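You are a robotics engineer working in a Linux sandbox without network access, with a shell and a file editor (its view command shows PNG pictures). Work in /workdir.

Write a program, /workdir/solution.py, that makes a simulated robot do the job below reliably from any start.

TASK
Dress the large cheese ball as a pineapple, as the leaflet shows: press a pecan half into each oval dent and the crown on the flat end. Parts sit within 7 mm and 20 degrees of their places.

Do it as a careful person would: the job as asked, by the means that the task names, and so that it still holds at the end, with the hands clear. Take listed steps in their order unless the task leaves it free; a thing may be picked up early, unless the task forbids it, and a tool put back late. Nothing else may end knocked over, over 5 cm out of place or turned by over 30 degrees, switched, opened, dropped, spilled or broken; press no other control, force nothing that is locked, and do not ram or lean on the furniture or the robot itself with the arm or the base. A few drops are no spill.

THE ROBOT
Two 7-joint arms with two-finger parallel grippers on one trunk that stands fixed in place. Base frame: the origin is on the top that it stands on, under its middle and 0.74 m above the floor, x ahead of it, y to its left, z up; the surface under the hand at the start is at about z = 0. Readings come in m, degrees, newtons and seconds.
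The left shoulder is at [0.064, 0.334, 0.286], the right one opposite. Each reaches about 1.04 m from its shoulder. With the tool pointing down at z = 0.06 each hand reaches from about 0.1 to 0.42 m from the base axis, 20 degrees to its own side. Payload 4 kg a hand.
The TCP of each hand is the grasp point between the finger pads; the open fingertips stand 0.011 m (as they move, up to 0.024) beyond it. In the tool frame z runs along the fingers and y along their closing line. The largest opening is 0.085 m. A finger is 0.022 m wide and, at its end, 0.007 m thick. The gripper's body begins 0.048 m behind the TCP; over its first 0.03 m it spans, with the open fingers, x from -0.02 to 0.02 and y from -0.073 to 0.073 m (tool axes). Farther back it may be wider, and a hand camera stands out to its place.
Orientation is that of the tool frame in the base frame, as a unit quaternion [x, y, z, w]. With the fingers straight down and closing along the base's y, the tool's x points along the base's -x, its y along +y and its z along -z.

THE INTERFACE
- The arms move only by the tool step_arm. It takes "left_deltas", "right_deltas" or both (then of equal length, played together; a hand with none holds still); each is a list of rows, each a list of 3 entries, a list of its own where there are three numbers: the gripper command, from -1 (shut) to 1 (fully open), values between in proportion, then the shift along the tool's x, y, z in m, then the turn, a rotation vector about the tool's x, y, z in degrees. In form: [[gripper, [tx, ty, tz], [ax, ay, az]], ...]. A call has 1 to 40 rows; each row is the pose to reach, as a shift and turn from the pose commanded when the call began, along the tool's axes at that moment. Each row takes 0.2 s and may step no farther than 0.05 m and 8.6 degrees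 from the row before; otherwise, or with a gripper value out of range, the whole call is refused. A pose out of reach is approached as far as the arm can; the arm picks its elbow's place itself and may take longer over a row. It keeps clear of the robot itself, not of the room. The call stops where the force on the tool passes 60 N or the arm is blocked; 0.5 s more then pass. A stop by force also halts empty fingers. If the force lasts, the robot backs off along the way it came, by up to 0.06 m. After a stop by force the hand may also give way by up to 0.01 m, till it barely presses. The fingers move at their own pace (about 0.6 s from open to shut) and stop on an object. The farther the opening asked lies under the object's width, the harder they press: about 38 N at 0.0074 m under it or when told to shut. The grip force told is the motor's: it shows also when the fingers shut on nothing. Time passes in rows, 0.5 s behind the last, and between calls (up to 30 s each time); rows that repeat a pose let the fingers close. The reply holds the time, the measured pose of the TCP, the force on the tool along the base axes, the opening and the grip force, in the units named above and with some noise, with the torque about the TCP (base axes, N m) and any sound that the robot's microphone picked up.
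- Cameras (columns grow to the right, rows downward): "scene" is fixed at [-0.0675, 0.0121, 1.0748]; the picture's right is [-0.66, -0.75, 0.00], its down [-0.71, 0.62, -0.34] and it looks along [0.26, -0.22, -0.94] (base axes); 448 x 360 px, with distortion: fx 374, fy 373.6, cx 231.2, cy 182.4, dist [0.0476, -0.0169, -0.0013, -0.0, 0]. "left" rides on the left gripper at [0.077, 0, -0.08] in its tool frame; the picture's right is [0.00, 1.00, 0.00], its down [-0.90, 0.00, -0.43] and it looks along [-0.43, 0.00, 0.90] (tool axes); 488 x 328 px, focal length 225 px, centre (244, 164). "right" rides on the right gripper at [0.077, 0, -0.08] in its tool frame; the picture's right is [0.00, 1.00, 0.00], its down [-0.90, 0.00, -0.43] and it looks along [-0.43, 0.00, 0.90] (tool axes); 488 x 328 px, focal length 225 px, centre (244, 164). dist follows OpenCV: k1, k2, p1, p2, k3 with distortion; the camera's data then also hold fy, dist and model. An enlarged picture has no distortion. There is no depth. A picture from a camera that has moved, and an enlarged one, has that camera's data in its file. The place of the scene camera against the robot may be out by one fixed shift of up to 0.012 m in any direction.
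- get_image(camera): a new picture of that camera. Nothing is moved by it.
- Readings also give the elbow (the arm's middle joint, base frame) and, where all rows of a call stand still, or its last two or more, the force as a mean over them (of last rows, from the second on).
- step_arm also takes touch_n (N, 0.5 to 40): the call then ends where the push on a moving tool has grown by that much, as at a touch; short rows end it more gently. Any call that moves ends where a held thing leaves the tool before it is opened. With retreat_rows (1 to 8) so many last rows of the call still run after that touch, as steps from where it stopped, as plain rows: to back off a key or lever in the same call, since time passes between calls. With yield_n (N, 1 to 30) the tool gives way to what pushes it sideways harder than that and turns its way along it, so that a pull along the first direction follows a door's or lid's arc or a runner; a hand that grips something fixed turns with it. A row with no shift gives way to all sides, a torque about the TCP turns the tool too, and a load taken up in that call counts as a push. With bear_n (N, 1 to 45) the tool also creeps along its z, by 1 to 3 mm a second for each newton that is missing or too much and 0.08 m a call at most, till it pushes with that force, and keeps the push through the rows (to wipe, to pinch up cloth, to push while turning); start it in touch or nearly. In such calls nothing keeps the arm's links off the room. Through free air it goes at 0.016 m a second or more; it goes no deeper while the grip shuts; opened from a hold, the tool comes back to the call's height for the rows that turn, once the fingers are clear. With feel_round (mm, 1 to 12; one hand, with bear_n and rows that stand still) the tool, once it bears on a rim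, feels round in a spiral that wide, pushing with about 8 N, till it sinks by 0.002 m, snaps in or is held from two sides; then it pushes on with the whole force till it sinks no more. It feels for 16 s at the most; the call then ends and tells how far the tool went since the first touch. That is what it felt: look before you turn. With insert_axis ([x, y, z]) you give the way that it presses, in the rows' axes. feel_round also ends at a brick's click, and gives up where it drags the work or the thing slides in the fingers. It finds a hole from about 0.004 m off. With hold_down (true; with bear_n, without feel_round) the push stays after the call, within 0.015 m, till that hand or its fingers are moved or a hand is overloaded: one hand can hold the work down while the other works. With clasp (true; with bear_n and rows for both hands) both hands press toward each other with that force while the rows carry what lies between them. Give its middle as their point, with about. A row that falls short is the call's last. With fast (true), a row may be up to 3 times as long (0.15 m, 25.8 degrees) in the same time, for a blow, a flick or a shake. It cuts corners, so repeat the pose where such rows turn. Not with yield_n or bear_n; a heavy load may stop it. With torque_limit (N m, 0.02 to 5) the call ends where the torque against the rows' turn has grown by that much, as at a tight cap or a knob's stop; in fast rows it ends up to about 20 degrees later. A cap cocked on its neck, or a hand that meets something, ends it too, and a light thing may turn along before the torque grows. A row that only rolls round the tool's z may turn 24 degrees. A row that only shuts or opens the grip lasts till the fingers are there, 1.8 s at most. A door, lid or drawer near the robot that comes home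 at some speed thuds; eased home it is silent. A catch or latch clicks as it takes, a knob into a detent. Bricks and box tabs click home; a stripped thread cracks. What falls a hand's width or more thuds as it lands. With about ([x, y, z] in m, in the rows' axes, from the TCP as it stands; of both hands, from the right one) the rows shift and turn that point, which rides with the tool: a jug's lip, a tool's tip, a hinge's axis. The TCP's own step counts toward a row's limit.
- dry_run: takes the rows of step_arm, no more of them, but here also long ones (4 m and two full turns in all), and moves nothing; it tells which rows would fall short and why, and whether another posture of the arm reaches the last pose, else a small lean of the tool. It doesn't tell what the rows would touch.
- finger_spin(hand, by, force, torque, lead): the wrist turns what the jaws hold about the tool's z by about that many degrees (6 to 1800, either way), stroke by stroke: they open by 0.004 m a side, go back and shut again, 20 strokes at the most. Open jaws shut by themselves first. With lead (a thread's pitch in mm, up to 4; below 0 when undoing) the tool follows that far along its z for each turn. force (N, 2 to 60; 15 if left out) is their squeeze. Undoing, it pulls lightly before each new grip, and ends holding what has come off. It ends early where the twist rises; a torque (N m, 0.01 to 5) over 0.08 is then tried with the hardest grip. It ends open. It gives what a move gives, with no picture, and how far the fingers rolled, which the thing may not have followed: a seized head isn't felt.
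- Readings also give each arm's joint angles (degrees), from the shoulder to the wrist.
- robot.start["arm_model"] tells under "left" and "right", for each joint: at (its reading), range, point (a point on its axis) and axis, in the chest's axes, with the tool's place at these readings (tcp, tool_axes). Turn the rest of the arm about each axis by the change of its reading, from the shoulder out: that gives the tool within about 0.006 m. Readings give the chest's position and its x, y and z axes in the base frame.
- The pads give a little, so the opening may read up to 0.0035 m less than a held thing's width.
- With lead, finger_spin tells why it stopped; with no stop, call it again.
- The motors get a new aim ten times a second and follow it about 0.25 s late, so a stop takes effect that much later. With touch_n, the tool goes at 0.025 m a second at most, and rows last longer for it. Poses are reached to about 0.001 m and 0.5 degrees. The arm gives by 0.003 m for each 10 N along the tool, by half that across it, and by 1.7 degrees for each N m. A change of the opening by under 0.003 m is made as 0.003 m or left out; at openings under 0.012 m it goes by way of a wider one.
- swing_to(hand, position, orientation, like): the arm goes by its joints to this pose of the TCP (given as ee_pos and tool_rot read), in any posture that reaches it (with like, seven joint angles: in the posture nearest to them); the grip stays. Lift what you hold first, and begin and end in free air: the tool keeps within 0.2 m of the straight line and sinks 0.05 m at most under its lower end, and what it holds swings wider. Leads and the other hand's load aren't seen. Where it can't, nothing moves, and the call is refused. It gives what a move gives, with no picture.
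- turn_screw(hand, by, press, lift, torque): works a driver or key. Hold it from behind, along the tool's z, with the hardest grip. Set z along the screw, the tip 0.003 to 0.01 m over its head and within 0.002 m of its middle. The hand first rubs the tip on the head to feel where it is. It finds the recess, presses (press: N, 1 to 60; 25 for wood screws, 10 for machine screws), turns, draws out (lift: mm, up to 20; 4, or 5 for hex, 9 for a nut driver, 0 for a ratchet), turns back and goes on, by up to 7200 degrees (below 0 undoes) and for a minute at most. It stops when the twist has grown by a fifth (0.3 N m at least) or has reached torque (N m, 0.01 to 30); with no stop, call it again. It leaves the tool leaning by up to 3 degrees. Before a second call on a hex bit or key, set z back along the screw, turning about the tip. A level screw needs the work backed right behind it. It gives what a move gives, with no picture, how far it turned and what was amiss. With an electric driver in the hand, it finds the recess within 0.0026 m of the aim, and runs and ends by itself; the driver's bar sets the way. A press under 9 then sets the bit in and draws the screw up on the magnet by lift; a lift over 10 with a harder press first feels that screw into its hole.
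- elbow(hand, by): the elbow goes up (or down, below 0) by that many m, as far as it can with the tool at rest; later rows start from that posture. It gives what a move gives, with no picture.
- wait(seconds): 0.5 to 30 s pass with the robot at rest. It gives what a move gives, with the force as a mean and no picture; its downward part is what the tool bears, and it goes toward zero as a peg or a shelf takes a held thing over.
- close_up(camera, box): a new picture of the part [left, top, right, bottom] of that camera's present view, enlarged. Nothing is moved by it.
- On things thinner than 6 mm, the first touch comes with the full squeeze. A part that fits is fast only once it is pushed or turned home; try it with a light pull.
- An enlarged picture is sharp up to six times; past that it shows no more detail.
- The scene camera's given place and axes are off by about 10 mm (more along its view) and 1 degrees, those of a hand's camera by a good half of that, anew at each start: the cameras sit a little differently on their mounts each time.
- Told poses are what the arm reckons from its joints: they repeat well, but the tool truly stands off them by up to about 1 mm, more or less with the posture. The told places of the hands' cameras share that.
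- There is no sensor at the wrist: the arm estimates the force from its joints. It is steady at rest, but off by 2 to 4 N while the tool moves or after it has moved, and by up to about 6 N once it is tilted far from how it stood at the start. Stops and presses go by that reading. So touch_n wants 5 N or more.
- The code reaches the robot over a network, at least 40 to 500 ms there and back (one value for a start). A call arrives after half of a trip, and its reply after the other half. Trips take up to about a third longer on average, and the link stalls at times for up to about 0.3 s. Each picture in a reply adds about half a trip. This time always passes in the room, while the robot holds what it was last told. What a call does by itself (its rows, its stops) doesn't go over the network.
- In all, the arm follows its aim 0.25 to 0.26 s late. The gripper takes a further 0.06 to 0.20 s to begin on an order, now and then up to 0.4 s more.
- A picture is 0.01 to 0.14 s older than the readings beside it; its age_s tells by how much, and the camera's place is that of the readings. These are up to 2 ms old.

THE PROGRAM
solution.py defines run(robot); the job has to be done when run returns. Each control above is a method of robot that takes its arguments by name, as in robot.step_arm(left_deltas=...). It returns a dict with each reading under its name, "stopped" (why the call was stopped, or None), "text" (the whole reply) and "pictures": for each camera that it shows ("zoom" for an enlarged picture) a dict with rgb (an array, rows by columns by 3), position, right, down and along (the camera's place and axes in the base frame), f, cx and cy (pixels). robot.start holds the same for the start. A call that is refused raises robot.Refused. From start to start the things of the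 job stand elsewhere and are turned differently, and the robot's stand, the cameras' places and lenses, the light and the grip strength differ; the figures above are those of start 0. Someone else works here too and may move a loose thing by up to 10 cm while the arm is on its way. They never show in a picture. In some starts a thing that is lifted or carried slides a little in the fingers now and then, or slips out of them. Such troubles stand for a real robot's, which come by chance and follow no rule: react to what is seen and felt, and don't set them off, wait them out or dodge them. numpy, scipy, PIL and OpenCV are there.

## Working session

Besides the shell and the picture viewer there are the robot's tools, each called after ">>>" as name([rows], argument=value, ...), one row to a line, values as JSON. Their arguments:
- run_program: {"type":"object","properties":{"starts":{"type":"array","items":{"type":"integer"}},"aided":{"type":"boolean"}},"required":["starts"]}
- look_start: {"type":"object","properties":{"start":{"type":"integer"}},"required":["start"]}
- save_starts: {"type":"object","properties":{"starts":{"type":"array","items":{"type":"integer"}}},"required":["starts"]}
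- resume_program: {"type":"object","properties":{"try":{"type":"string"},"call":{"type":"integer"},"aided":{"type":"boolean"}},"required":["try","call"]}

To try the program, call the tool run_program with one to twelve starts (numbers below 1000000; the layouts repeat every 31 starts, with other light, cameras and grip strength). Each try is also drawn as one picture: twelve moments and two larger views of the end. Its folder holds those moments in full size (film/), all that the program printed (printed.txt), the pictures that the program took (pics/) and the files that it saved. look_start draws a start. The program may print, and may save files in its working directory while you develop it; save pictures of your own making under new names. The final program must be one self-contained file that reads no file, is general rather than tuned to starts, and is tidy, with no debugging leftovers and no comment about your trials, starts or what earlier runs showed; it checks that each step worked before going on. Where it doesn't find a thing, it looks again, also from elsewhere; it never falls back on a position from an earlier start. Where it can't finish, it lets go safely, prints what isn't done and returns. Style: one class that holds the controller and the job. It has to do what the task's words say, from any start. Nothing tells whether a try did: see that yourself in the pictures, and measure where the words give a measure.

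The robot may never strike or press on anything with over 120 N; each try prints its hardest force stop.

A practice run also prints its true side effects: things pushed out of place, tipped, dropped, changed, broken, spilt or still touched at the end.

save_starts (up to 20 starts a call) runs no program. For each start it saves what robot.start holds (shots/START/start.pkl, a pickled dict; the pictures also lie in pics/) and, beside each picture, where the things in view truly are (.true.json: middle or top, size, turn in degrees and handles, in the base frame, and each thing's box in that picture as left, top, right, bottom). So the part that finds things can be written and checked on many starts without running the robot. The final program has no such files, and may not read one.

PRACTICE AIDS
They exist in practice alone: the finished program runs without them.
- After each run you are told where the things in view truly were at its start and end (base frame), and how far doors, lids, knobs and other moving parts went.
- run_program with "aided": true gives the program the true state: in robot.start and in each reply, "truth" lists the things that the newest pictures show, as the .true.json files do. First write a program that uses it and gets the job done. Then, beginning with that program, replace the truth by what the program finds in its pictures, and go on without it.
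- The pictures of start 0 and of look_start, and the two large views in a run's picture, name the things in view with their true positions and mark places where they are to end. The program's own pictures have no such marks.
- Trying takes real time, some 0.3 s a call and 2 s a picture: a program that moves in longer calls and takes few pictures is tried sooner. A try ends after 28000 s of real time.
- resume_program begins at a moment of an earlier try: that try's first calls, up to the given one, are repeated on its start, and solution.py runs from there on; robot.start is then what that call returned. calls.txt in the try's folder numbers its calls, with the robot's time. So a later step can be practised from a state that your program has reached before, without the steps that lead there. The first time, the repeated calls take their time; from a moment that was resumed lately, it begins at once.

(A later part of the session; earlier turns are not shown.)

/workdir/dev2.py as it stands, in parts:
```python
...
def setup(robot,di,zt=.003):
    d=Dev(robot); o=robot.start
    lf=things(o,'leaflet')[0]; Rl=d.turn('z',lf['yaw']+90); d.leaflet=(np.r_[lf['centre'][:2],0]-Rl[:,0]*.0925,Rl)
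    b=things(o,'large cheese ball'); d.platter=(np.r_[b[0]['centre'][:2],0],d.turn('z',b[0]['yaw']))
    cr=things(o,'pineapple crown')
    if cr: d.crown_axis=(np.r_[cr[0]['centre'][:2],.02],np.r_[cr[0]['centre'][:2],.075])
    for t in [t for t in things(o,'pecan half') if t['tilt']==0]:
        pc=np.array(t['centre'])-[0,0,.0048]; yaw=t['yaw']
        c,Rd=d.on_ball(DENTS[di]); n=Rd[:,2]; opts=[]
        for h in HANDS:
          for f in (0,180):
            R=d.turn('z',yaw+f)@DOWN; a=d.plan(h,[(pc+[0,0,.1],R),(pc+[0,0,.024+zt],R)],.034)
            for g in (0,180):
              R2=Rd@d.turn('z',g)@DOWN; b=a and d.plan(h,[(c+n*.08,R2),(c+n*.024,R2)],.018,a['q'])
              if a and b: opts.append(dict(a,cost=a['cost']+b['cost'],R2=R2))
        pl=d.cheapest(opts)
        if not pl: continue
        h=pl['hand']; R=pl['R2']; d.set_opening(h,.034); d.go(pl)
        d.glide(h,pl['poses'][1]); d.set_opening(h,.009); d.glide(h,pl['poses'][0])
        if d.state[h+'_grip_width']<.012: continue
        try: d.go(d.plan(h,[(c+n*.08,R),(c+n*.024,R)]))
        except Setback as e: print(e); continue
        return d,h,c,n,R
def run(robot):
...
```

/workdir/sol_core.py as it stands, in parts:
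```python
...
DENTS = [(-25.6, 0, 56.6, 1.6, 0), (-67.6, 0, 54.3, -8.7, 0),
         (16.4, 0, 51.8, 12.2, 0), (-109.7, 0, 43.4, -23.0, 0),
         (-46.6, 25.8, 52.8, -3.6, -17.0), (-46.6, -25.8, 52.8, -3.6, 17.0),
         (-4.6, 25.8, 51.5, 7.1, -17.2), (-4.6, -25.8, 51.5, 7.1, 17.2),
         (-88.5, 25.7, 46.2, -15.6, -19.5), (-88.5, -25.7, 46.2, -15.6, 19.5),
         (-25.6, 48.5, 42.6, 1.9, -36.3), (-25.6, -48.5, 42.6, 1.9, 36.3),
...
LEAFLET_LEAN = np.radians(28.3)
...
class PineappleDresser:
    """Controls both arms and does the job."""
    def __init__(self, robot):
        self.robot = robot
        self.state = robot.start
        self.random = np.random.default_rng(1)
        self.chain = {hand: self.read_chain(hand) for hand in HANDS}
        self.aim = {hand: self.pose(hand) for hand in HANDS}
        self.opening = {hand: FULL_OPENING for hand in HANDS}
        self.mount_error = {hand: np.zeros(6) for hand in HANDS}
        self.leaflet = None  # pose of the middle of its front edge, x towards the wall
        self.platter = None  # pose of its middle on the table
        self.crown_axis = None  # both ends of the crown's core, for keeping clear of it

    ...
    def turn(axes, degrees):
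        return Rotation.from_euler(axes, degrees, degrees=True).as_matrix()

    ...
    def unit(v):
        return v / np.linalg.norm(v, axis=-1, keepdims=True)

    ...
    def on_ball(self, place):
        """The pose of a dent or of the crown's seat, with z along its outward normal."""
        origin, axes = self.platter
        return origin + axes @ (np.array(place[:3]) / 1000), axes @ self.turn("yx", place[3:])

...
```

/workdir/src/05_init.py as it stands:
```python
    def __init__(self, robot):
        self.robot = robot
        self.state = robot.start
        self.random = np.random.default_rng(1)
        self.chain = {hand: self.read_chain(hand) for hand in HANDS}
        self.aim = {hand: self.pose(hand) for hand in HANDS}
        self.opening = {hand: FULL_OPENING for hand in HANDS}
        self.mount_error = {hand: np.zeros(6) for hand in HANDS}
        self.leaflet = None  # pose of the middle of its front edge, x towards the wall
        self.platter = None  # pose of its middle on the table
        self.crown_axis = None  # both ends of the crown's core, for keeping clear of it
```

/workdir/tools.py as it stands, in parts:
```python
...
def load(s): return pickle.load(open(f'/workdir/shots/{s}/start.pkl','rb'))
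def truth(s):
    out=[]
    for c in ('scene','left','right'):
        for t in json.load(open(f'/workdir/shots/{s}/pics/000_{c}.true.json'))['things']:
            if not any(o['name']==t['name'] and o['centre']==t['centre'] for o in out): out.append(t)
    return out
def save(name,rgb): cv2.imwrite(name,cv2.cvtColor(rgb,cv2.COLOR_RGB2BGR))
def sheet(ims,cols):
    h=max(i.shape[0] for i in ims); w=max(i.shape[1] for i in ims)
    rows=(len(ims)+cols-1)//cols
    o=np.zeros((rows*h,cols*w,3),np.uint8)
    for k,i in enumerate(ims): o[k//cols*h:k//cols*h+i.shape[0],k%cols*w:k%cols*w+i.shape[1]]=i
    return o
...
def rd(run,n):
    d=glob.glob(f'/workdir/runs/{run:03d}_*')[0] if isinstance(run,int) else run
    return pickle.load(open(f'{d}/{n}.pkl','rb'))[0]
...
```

View /workdir/v/a.png

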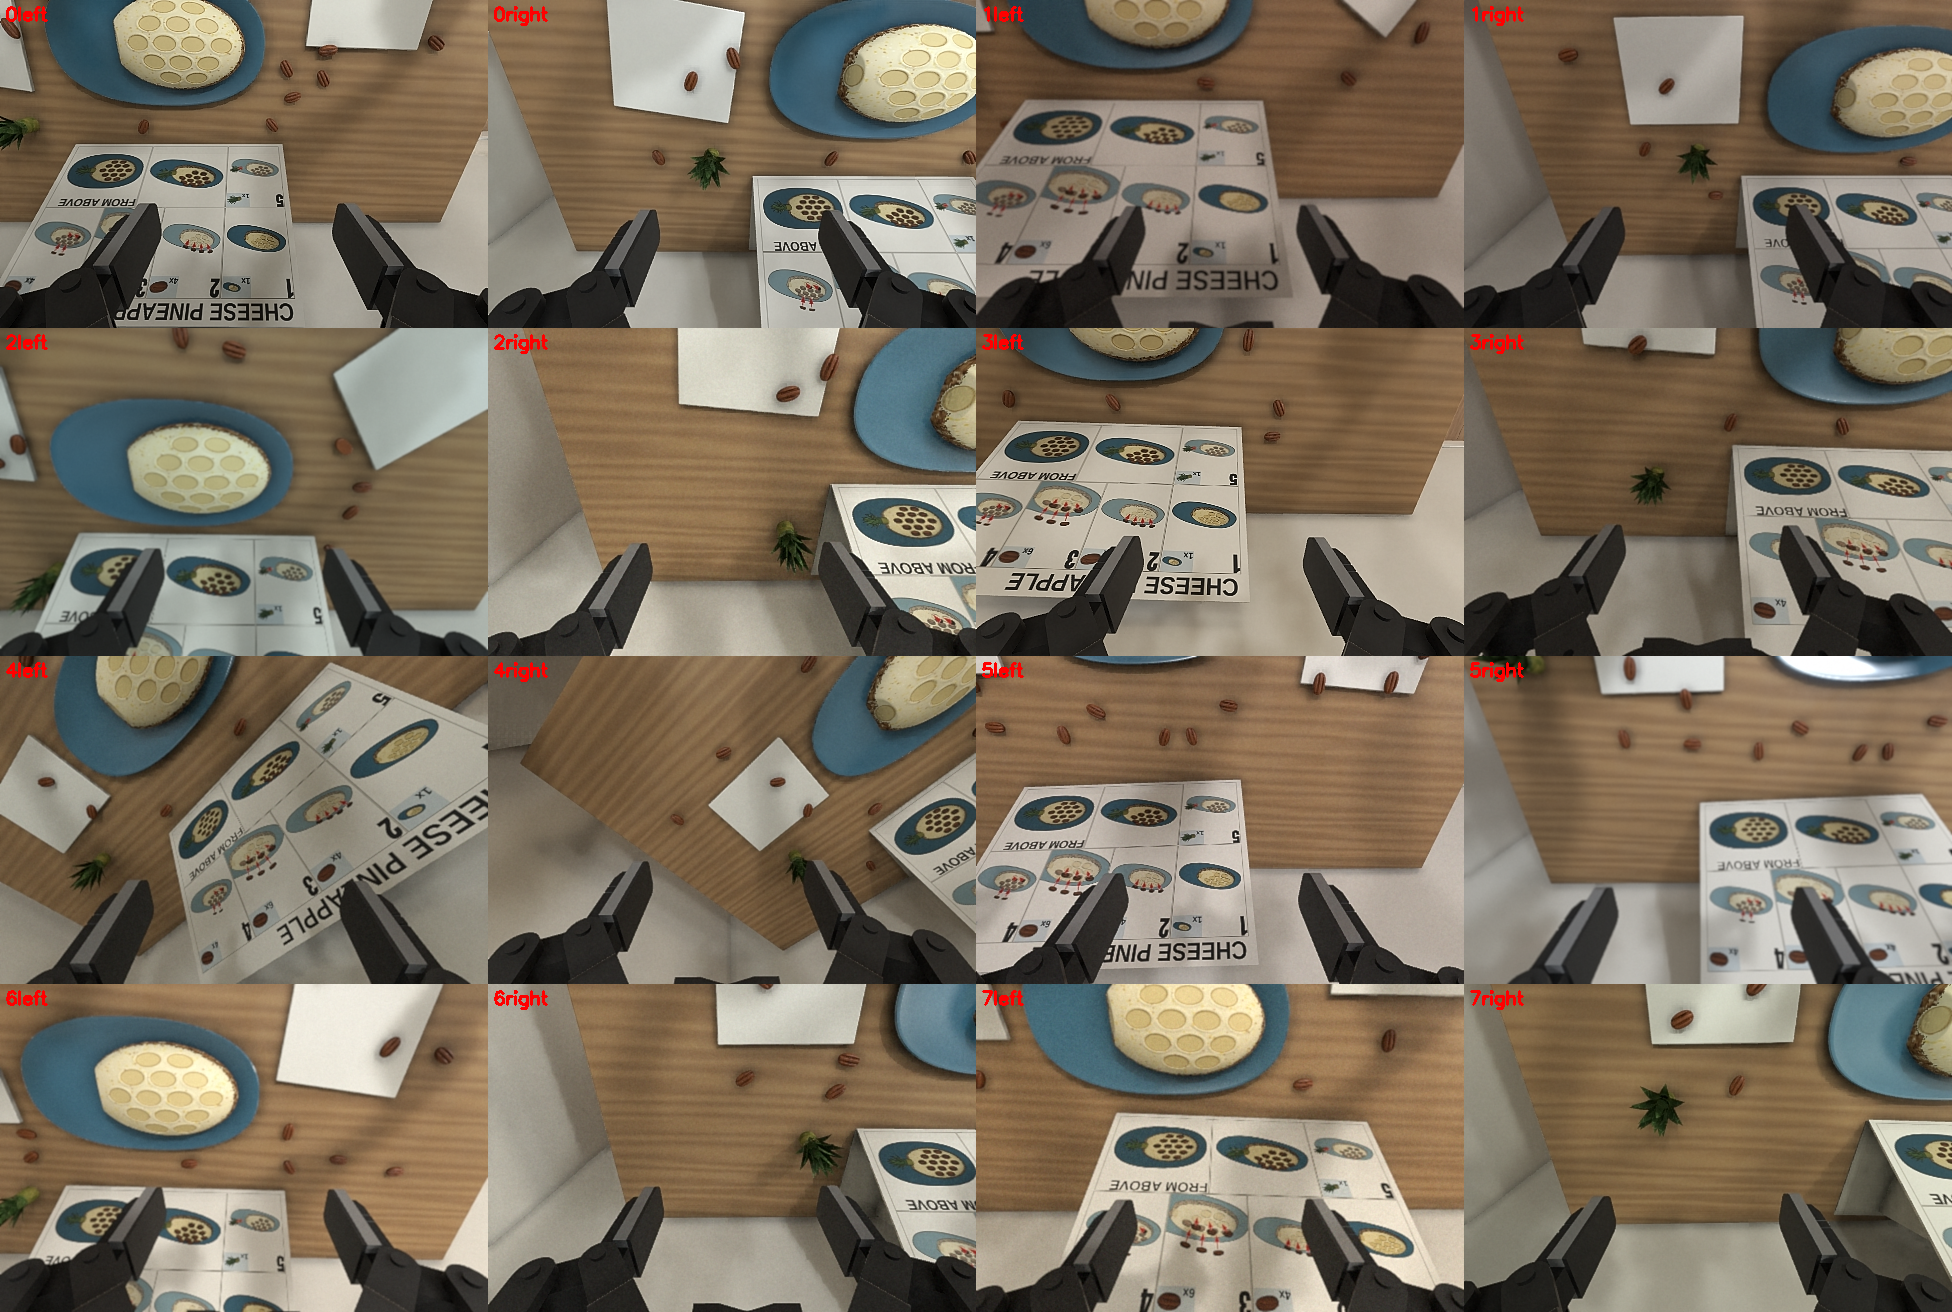

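```bash
cd /workdir && cat > src/20_views.py <<'EOF'

    # ------------------------------------------------------------------ pictures

    def as_view(self, camera, picture):
        """A picture with its camera's data and its colours as log(red/green), log(blue/green), log(green)."""
        log = np.log(cv2.GaussianBlur(picture["rgb"].astype(np.float32), (0, 0), 0.8) + 4)
        axes = Rotation.from_matrix(np.c_[picture["right"], picture["down"], picture["along"]]).as_matrix()
        return {"camera": camera, "position": np.array(picture["position"]), "axes": axes,
                "focal": np.array([picture["f"], picture.get("fy") or picture["f"]]),
                "centre": np.array([picture["cx"], picture["cy"]]) - 0.5,
                "lens": np.array(picture.get("dist", ())),
                "colour": np.dstack([log[..., 0] - log[..., 1], log[..., 2] - log[..., 1], log[..., 1]])}

    def eye(self, view, error=None):
        """The pose of a view's camera, corrected for the error of its mount."""
        error = self.mount_error[view["camera"]] if error is None else error
        return view["position"] + view["axes"] @ error[:3], view["axes"] @ Rotation.from_rotvec(error[3:]).as_matrix()

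    def project(self, view, points, error=None):
        position, axes = self.eye(view, error)
        local = (points - position) @ axes
        flat = np.clip(local[..., :2] / np.maximum(local[..., 2:], 1e-4), -2, 2)
        if view["lens"].any():
            squared = np.minimum((flat ** 2).sum(-1, keepdims=True), 2.0)
            flat = flat * (1 + squared * (view["lens"][0] + squared * view["lens"][1]))
        return flat * view["focal"] + view["centre"]

    def rays(self, view, pixels):
        flat = ideal = (np.asarray(pixels, float) - view["centre"]) / view["focal"]
        for _ in range(4 if view["lens"].any() else 0):
            squared = (ideal ** 2).sum(-1, keepdims=True)
            ideal = flat / (1 + squared * (view["lens"][0] + squared * view["lens"][1]))
        return self.unit(np.concatenate([ideal, np.ones_like(ideal[..., :1])], -1) @ self.eye(view)[1].T)

    def on_level(self, view, pixels, height):
        """Where the rays through the pixels meet the level plane at this height."""
        position, rays = self.eye(view)[0], self.rays(view, pixels)
        return position + rays * (height - position[2]) / np.minimum(rays[..., 2:], -1e-3)

    def sample(self, view, image, points):
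        """The image's values at the points' pixels; zero outside the picture."""
        pixels = np.rint(self.project(view, points)).astype(int)
        u, v = pixels[..., 0], pixels[..., 1]
        inside = (u >= 0) & (v >= 0) & (u < image.shape[1]) & (v < image.shape[0])
        values = image[np.where(inside, v, 0), np.where(inside, u, 0)]
        values[~inside] = 0
        return values
EOF
sed -i 's/self.mount_error = {hand: np.zeros(6) for hand in HANDS}/self.mount_error = {camera: np.zeros(6) for camera in HANDS + ("scene",)}/' src/05_init.py
cat > off.py <<'EOF'
from tools import *
import subprocess; subprocess.run('cat src/[0-8]*.py > sol_core.py',shell=True,cwd='/workdir')
from sol_core import *
np.set_printoptions(suppress=True,precision=3,linewidth=170)
class Fake:
    def __init__(s,o): s.start=o
def mk(s):
    d=PineappleDresser(Fake(load(s))); return d
def tleaf(d,s):
    lf=[t for t in truth(s) if t['name']=='leaflet']
    if not lf: return None
    lf=lf[0]; Rl=d.turn('z',lf['yaw']+90); return (np.r_[lf['centre'][:2],0]-Rl[:,0]*.0925,Rl)
def tplat(d,s):
    b=[t for t in truth(s) if t['name']=='large cheese ball']
    return (np.r_[b[0]['centre'][:2],0],d.turn('z',b[0]['yaw'])) if b else None
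EOF
cat > t.py <<'EOF'
from off import *
ims=[];pl=[]
for s in range(31):
    d=mk(s); L=tleaf(d,s); P=tplat(d,s)
    for c in ('left','right'):
        p=d.state['pictures'][c]; v=d.as_view(c,p)
        if L is not None:
            S,U=np.mgrid[0.33:-0.03:-0.001,0.24:-0.24:-0.001]
            X=np.stack([S*np.sin(LEAFLET_LEAN),U,S*np.cos(LEAFLET_LEAN)],-1)@L[1].T+L[0]
            im=d.sample(v,p['rgb'],X).astype(float); im[im.max(-1)<45]=np.nan; ims.append(im)
        if P is not None:
            Y,X=np.mgrid[.18:-.18:-.001,-.24:.24:.001]
            im=d.sample(v,p['rgb'],np.stack([X,Y,0*X+.012],-1)@P[1].T+P[0]).astype(float); im[im.max(-1)<25]=np.nan; pl.append(im)
a=np.nan_to_num(np.nanmedian(ims,0)).astype(np.uint8); b=np.nan_to_num(np.nanmedian(pl,0)).astype(np.uint8)
save('v/a.png',cv2.resize(sheet([a,b],2),None,fx=2,fy=2))
np.save('v/leaf.npy',a); np.save('v/plat.npy',b)
EOF
python3 t.py 2>&1 | tail -3
```

```text
/workdir/t.py:14: RuntimeWarning: All-NaN slice encountered
  a=np.nan_to_num(np.nanmedian(ims,0)).astype(np.uint8); b=np.nan_to_num(np.nanmedian(pl,0)).astype(np.uint8)
```

View /workdir/v/a.png

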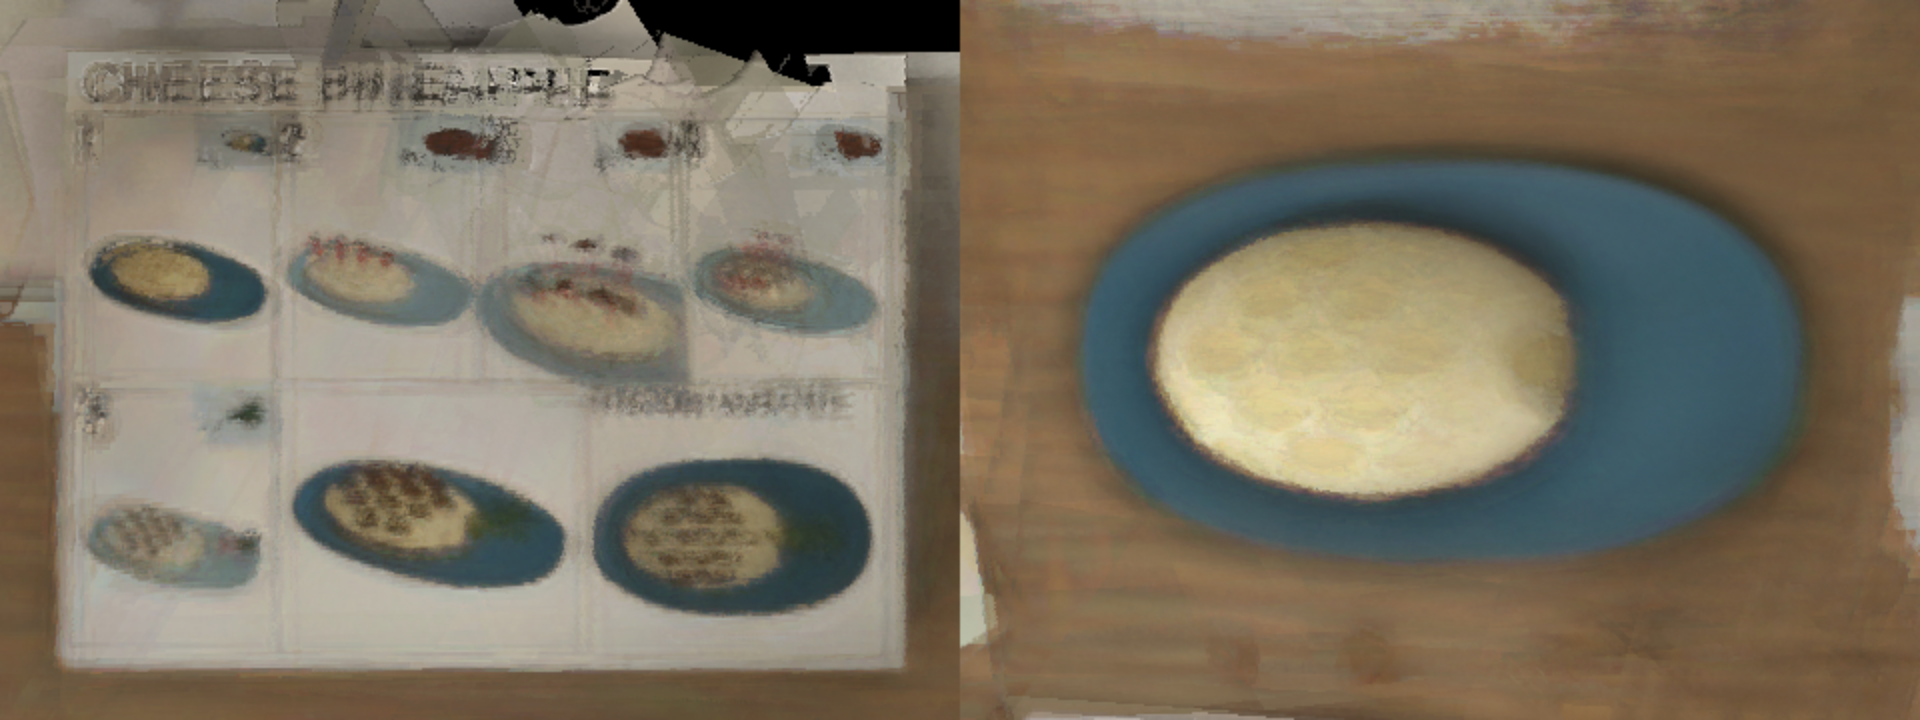

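```bash
cd /workdir && cat > t.py <<'EOF'
from off import *
import matplotlib; matplotlib.use('Agg'); import matplotlib.pyplot as plt
fig,ax=plt.subplots(1,2,figsize=(18,9))
col=dict(blue='b',cheese='y',paper='k',lblue='c',wood='orange',pecan='r',crown='g',board='gray')
rat=[]
for s in range(31):
    d=mk(s); L=tleaf(d,s); P=tplat(d,s); T=truth(s)
    for c in ('left','right','scene'):
        p=d.state['pictures'][c]; v=d.as_view(c,p); C=v['colour']
        # wood estimate
        m=(C[...,0]-C[...,1]>.45)&(C[...,2]>3.3); w=np.median(C[m],0)
        pts={}
        def leaf(us): return np.array([[s_*np.sin(LEAFLET_LEAN),u,s_*np.cos(LEAFLET_LEAN)] for u,s_ in us])@L[1].T+L[0]
        if L is not None:
            pts['paper']=leaf([(u,.013) for u in np.linspace(-.18,.18,15)]+[(u,.118) for u in np.linspace(0,.1,10)])
            pts['lblue']=leaf([(-.17,.04),(-.175,.085),(-.185,.06),(-.022,.052),(-.02,.06)])
        if P is not None:
            pts['blue']=np.array([[x,y,.012] for x in (.1,.12,.14,.16) for y in (-.03,0,.03)])@P[1].T+P[0]
            pts['cheese']=np.array([d.on_ball.__func__(type('o',(),dict(platter=P,turn=staticmethod(d.turn)))(),k)[0] for k in DENTS[:8]])
        for k,X in pts.items():
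            val=d.sample(v,C,X); val=val[val[:,2]>0]
            if len(val)>2:
                q=np.median(val,0); ax[0].plot(q[0],q[1],'.',color=col[k]); ax[1].plot(q[0]-w[0],q[1]-w[1],'.',color=col[k])
        ax[0].plot(w[0],w[1],'.',color='orange')
        if c!='scene':
          for t in json.load(open(f'/workdir/shots/{s}/pics/000_{c}.true.json'))['things']:
            l,tp,r,b=t['box']; sub=C[max(0,tp-3):b+3,max(0,l-3):r+3].reshape(-1,3)
            if len(sub)<30: continue
            if t['name']=='pecan half': q=sub[sub[:,0]>=np.percentile(sub[:,0],88)].mean(0); k='pecan'
            elif t['name']=='pineapple crown': q=sub[sub[:,0]+sub[:,1]<=np.percentile(sub[:,0]+sub[:,1],15)].mean(0); k='crown'
            else: continue
            ax[0].plot(q[0],q[1],'.',color=col[k]); ax[1].plot(q[0]-w[0],q[1]-w[1],'.',color=col[k])
for a in ax: a.grid()
plt.tight_layout(); plt.savefig('v/a.png',dpi=90)
EOF
python3 t.py 2>&1 | tail -3
```

```text
    import matplotlib; matplotlib.use('Agg'); import matplotlib.pyplot as plt
    ^^^^^^^^^^^^^^^^^
ModuleNotFoundError: No module named 'matplotlib'
```

View /workdir/v/a.png

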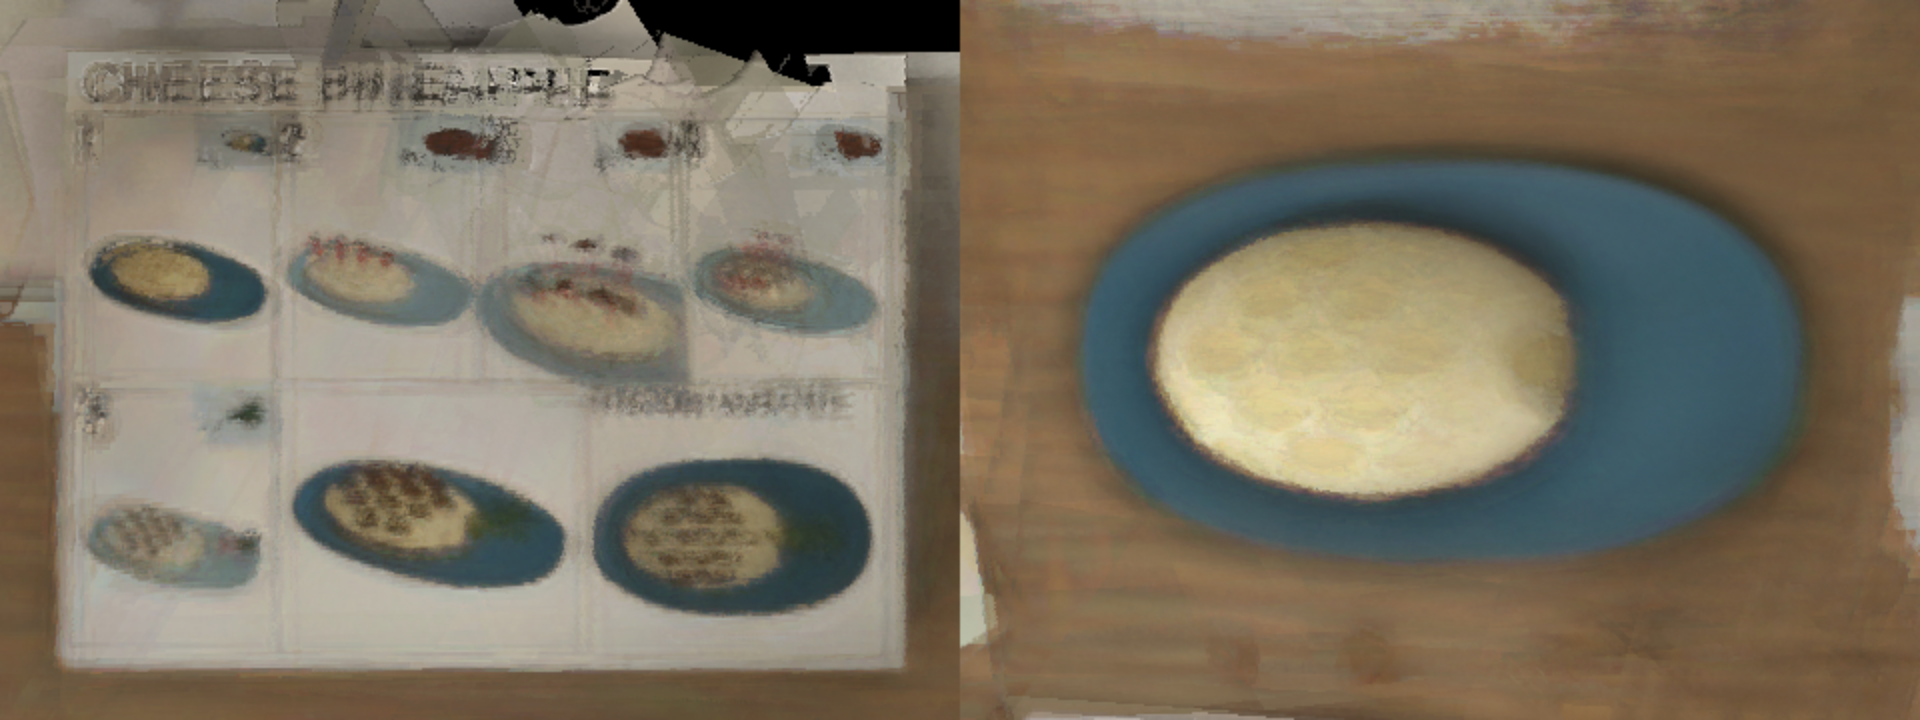

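```bash
cd /workdir && cat >> tools.py <<'EOF'
class Plot:
    def __init__(s,xr,yr,w=800,h=800,step=(.1,.1)):
        s.xr,s.yr,s.w,s.h=xr,yr,w,h; s.im=np.full((h,w,3),255,np.uint8)
        for x in np.arange(np.ceil(xr[0]/step[0])*step[0],xr[1],step[0]):
            u=s.px(x,0)[0]; cv2.line(s.im,(u,0),(u,h),(225,225,225)); cv2.putText(s.im,'%g'%round(x,3),(u-10,h-4),0,.35,(0,0,0))
        for y in np.arange(np.ceil(yr[0]/step[1])*step[1],yr[1],step[1]):
            v=s.px(0,y)[1]; cv2.line(s.im,(0,v),(w,v),(225,225,225)); cv2.putText(s.im,'%g'%round(y,3),(2,v),0,.35,(0,0,0))
    def px(s,x,y): return int((x-s.xr[0])/(s.xr[1]-s.xr[0])*s.w),int((s.yr[1]-y)/(s.yr[1]-s.yr[0])*s.h)
    def dot(s,x,y,c,r=2): cv2.circle(s.im,s.px(x,y),r,c,-1)
    def line(s,xs,ys,c): cv2.polylines(s.im,[np.array([s.px(x,y) for x,y in zip(xs,ys)])],False,c,1)
EOF
python3 - <<'EOF'
s=open('/workdir/t.py').read()
s=s.replace("import matplotlib; matplotlib.use('Agg'); import matplotlib.pyplot as plt\nfig,ax=plt.subplots(1,2,figsize=(18,9))","ax=[Plot((-.8,1),(-1.2,.6)),Plot((-1.1,.7),(-.8,1))]")
s=s.replace("col=dict(blue='b',cheese='y',paper='k',lblue='c',wood='orange',pecan='r',crown='g',board='gray')","col=dict(blue=(0,0,255),cheese=(200,200,0),paper=(0,0,0),lblue=(0,200,200),wood=(255,140,0),pecan=(255,0,0),crown=(0,160,0))")
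s=s.replace("ax[0].plot(q[0],q[1],'.',color=col[k]); ax[1].plot(q[0]-w[0],q[1]-w[1],'.',color=col[k])","ax[0].dot(q[0],q[1],col[k]); ax[1].dot(q[0]-w[0],q[1]-w[1],col[k])").replace("ax[0].plot(w[0],w[1],'.',color='orange')","ax[0].dot(w[0],w[1],col['wood'])")
s=s[:s.index("for a in ax")]+"save('v/a.png',sheet([a.im for a in ax],2))\n"
open('/workdir/t.py','w').write(s)
EOF
python3 t.py 2>&1 | tail -3
```

```text
    l,tp,r,b=t['box']; sub=C[max(0,tp-3):b+3,max(0,l-3):r+3].reshape(-1,3)
             ~^^^^^^^
KeyError: 'box'
```

View /workdir/v/a.png

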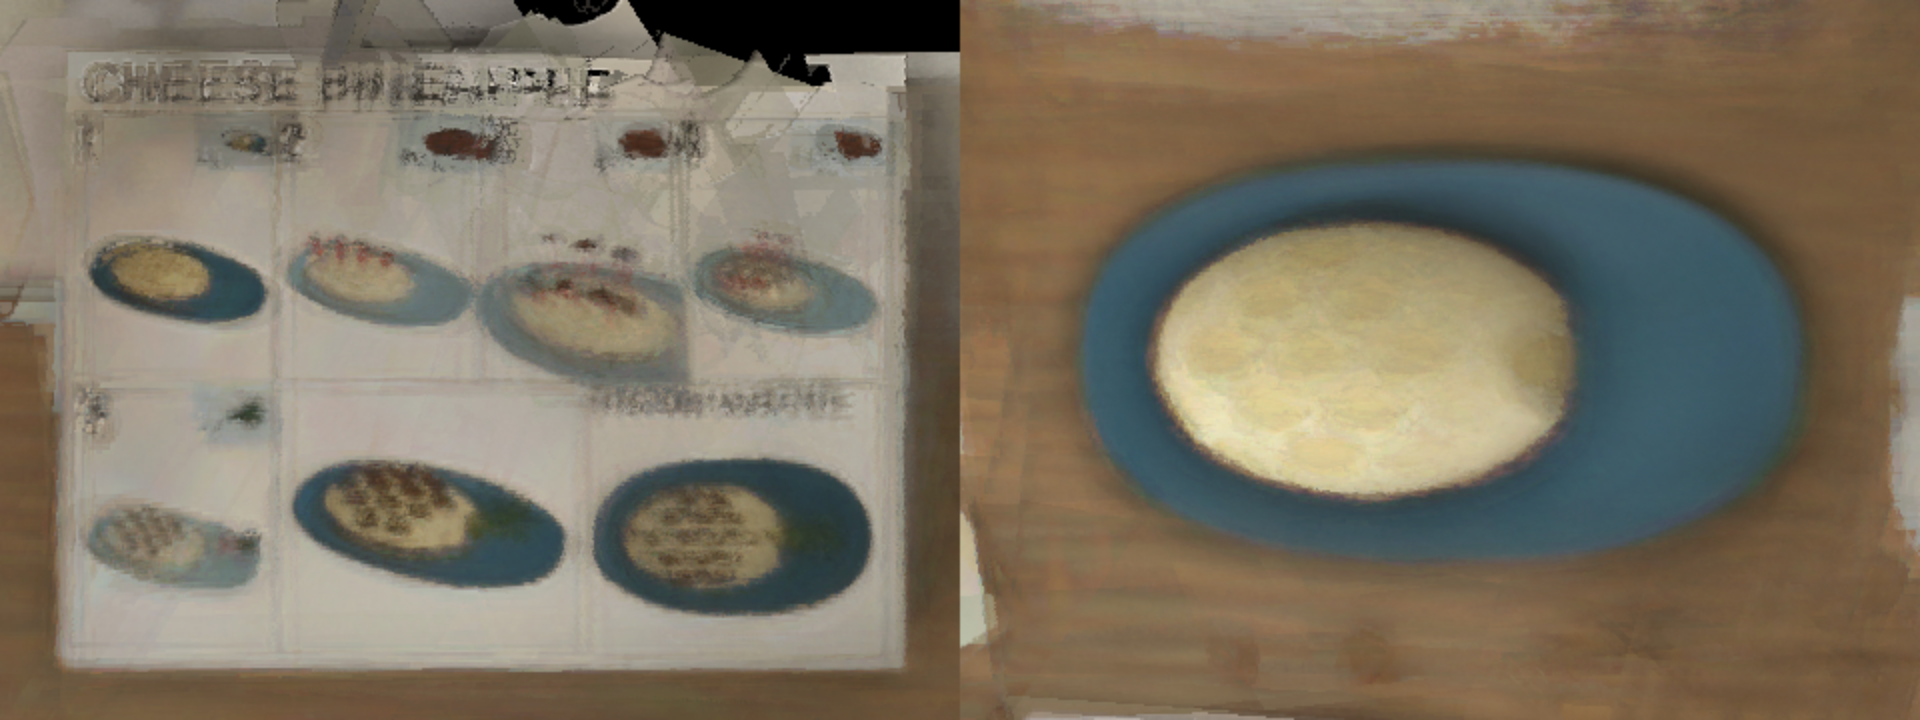

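```bash
cd /workdir && sed -i "s/            l,tp,r,b=t\['box'\];/            if 'box' not in t: continue\n            l,tp,r,b=t['box'];/" t.py && python3 t.py 2>&1 | tail -3 && cp v/a.png v/b.png
```

```text
(no output)
```

View /workdir/v/b.png

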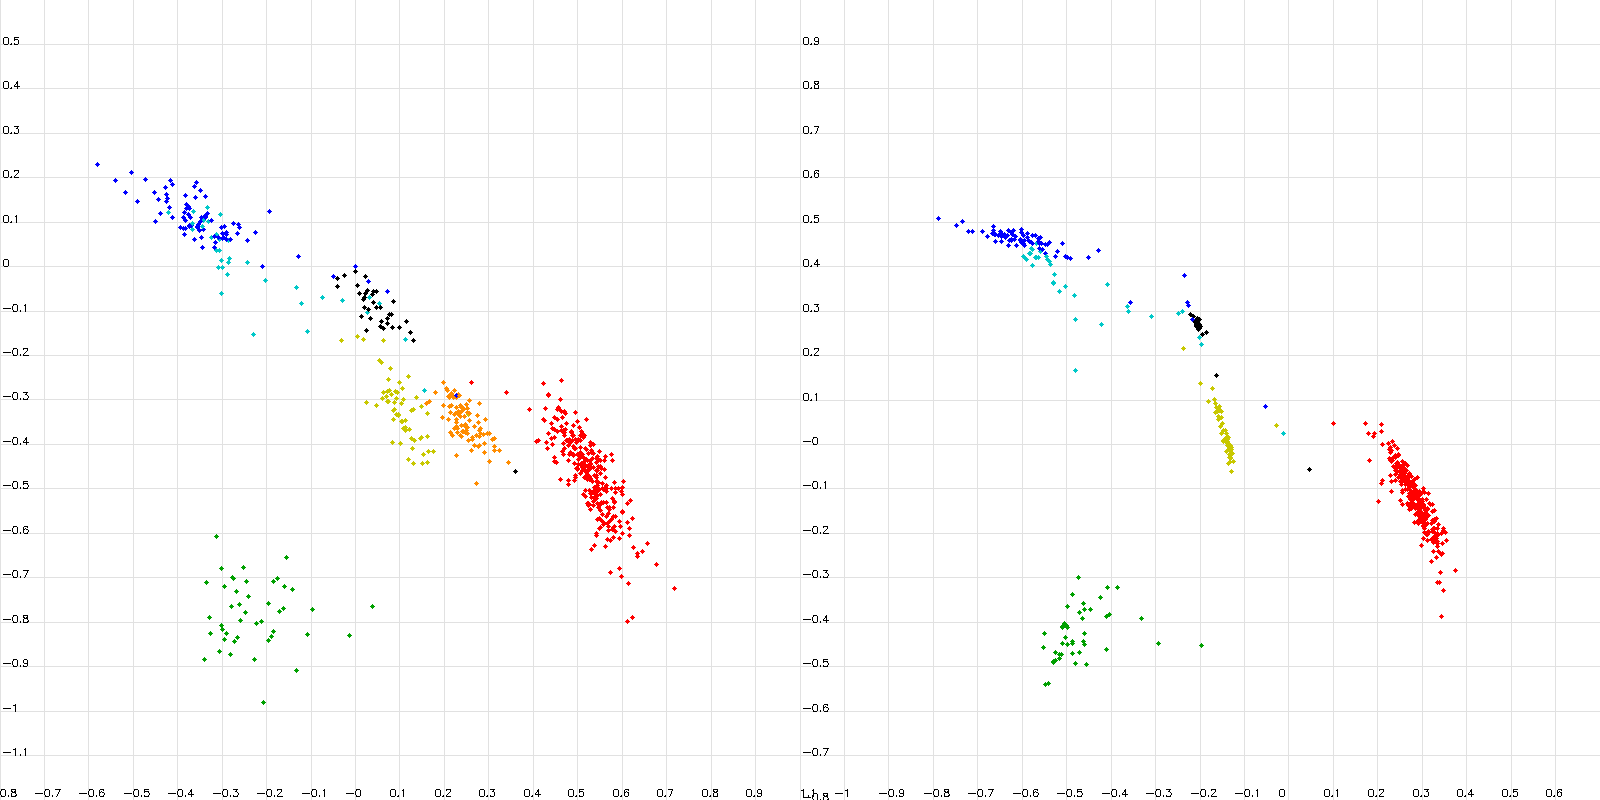

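```bash
cd /workdir && python3 - <<'EOF'
from tools import *
for n in ['b%d'%i for i in range(8)]+['e0','e1']:
    try: p=rd(5,n)
    except Exception as e: continue
    l=np.log(cv2.GaussianBlur(p['rgb'].astype(np.float32),(0,0),.8)+4); a=l[...,0]-l[...,1]; b=l[...,2]-l[...,1]
    m=(a-b>.45)&(l[...,1]>3.3)&(a>.17); bl=(a<-.25)&(b>0)
    print(n,p['f'],m.mean().round(2),np.median(a[m]).round(3),np.median(b[m]).round(3),np.exp(np.median(l[...,1][m])).round(),'blue',np.median(a[bl]).round(3),np.median(b[bl]).round(3),np.exp(np.median(l[...,1][bl])).round(), 'mean',p['rgb'].mean((0,1)).round())
EOF
ls runs/005_start0 runs/036_start0; grep -n "camera\|get_image\|close_up" runs/005_start0/calls.txt | head -30
```

```text
b0 557.2 0.0 0.202 -0.296 60.0 blue -0.428 0.164 69.0 mean [105. 109.  94.]
b1 540.2 0.16 0.208 -0.318 77.0 blue -0.392 0.155 73.0 mean [108. 107.  89.]
b2 549.0 0.1 0.201 -0.291 92.0 blue -0.427 0.166 68.0 mean [114. 111.  92.]
b3 557.2 0.05 0.204 -0.32 79.0 blue -0.417 0.16 69.0 mean [109. 112.  96.]
b4 537.6 0.16 0.199 -0.297 100.0 blue -0.411 0.162 77.0 mean [125. 120. 101.]
b5 557.2 0.12 0.205 -0.31 87.0 blue -0.433 0.166 69.0 mean [116. 114.  95.]
b6 589.3 0.05 0.197 -0.293 59.0 blue -0.398 0.16 75.0 mean [130. 126. 107.]
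b7 591.2 0.07 0.198 -0.3 84.0 blue -0.397 0.159 70.0 mean [114. 112.  95.]
e0 773.4 0.06 0.266 -0.441 45.0 blue -0.422 0.164 77.0 mean [83. 93. 88.]
e1 689.6 0.07 0.264 -0.402 44.0 blue -0.353 0.141 84.0 mean [114. 117. 108.]
runs/005_start0:
b0.pkl
b0.png
b1.pkl
b1.png
b2.pkl
b2.png
b3.pkl
b3.png
b4.pkl
b4.png
b5.pkl
b5.png
b6.pkl
b6.png
b7.pkl
b7.png
calls.txt
cr0.pkl
cr0.png
e0.pkl
e0.png
e1.pkl
e1.png
f0.pkl
f0.png
film
film.png
g0.pkl
g0.png
g1.pkl
g1.png
g2.pkl
g2.png
g3.pkl
g3.png
m0.pkl
m0.png
m1.pkl
m1.png
pics
printed.txt
sc.pkl
sc.png
solution.py

runs/036_start0:
a.pkl
calls.txt
film
film.png
pics
printed.txt
solution.py
3:3 5.0 s close_up
5:5 8.4 s close_up
7:7 13.1 s close_up
9:9 23.8 s close_up
11:11 30.7 s close_up
13:13 34.9 s close_up
15:15 37.1 s close_up
17:17 39.5 s close_up
19:19 43.2 s close_up
21:21 45.6 s close_up
24:24 58.2 s close_up
27:27 67.6 s close_up
29:29 74.6 s close_up
31:31 77.0 s close_up
33:33 80.5 s close_up
34:34 80.7 s get_image
37:37 91.2 s get_image
39:39 94.7 s get_image
40:40 94.9 s get_image
```

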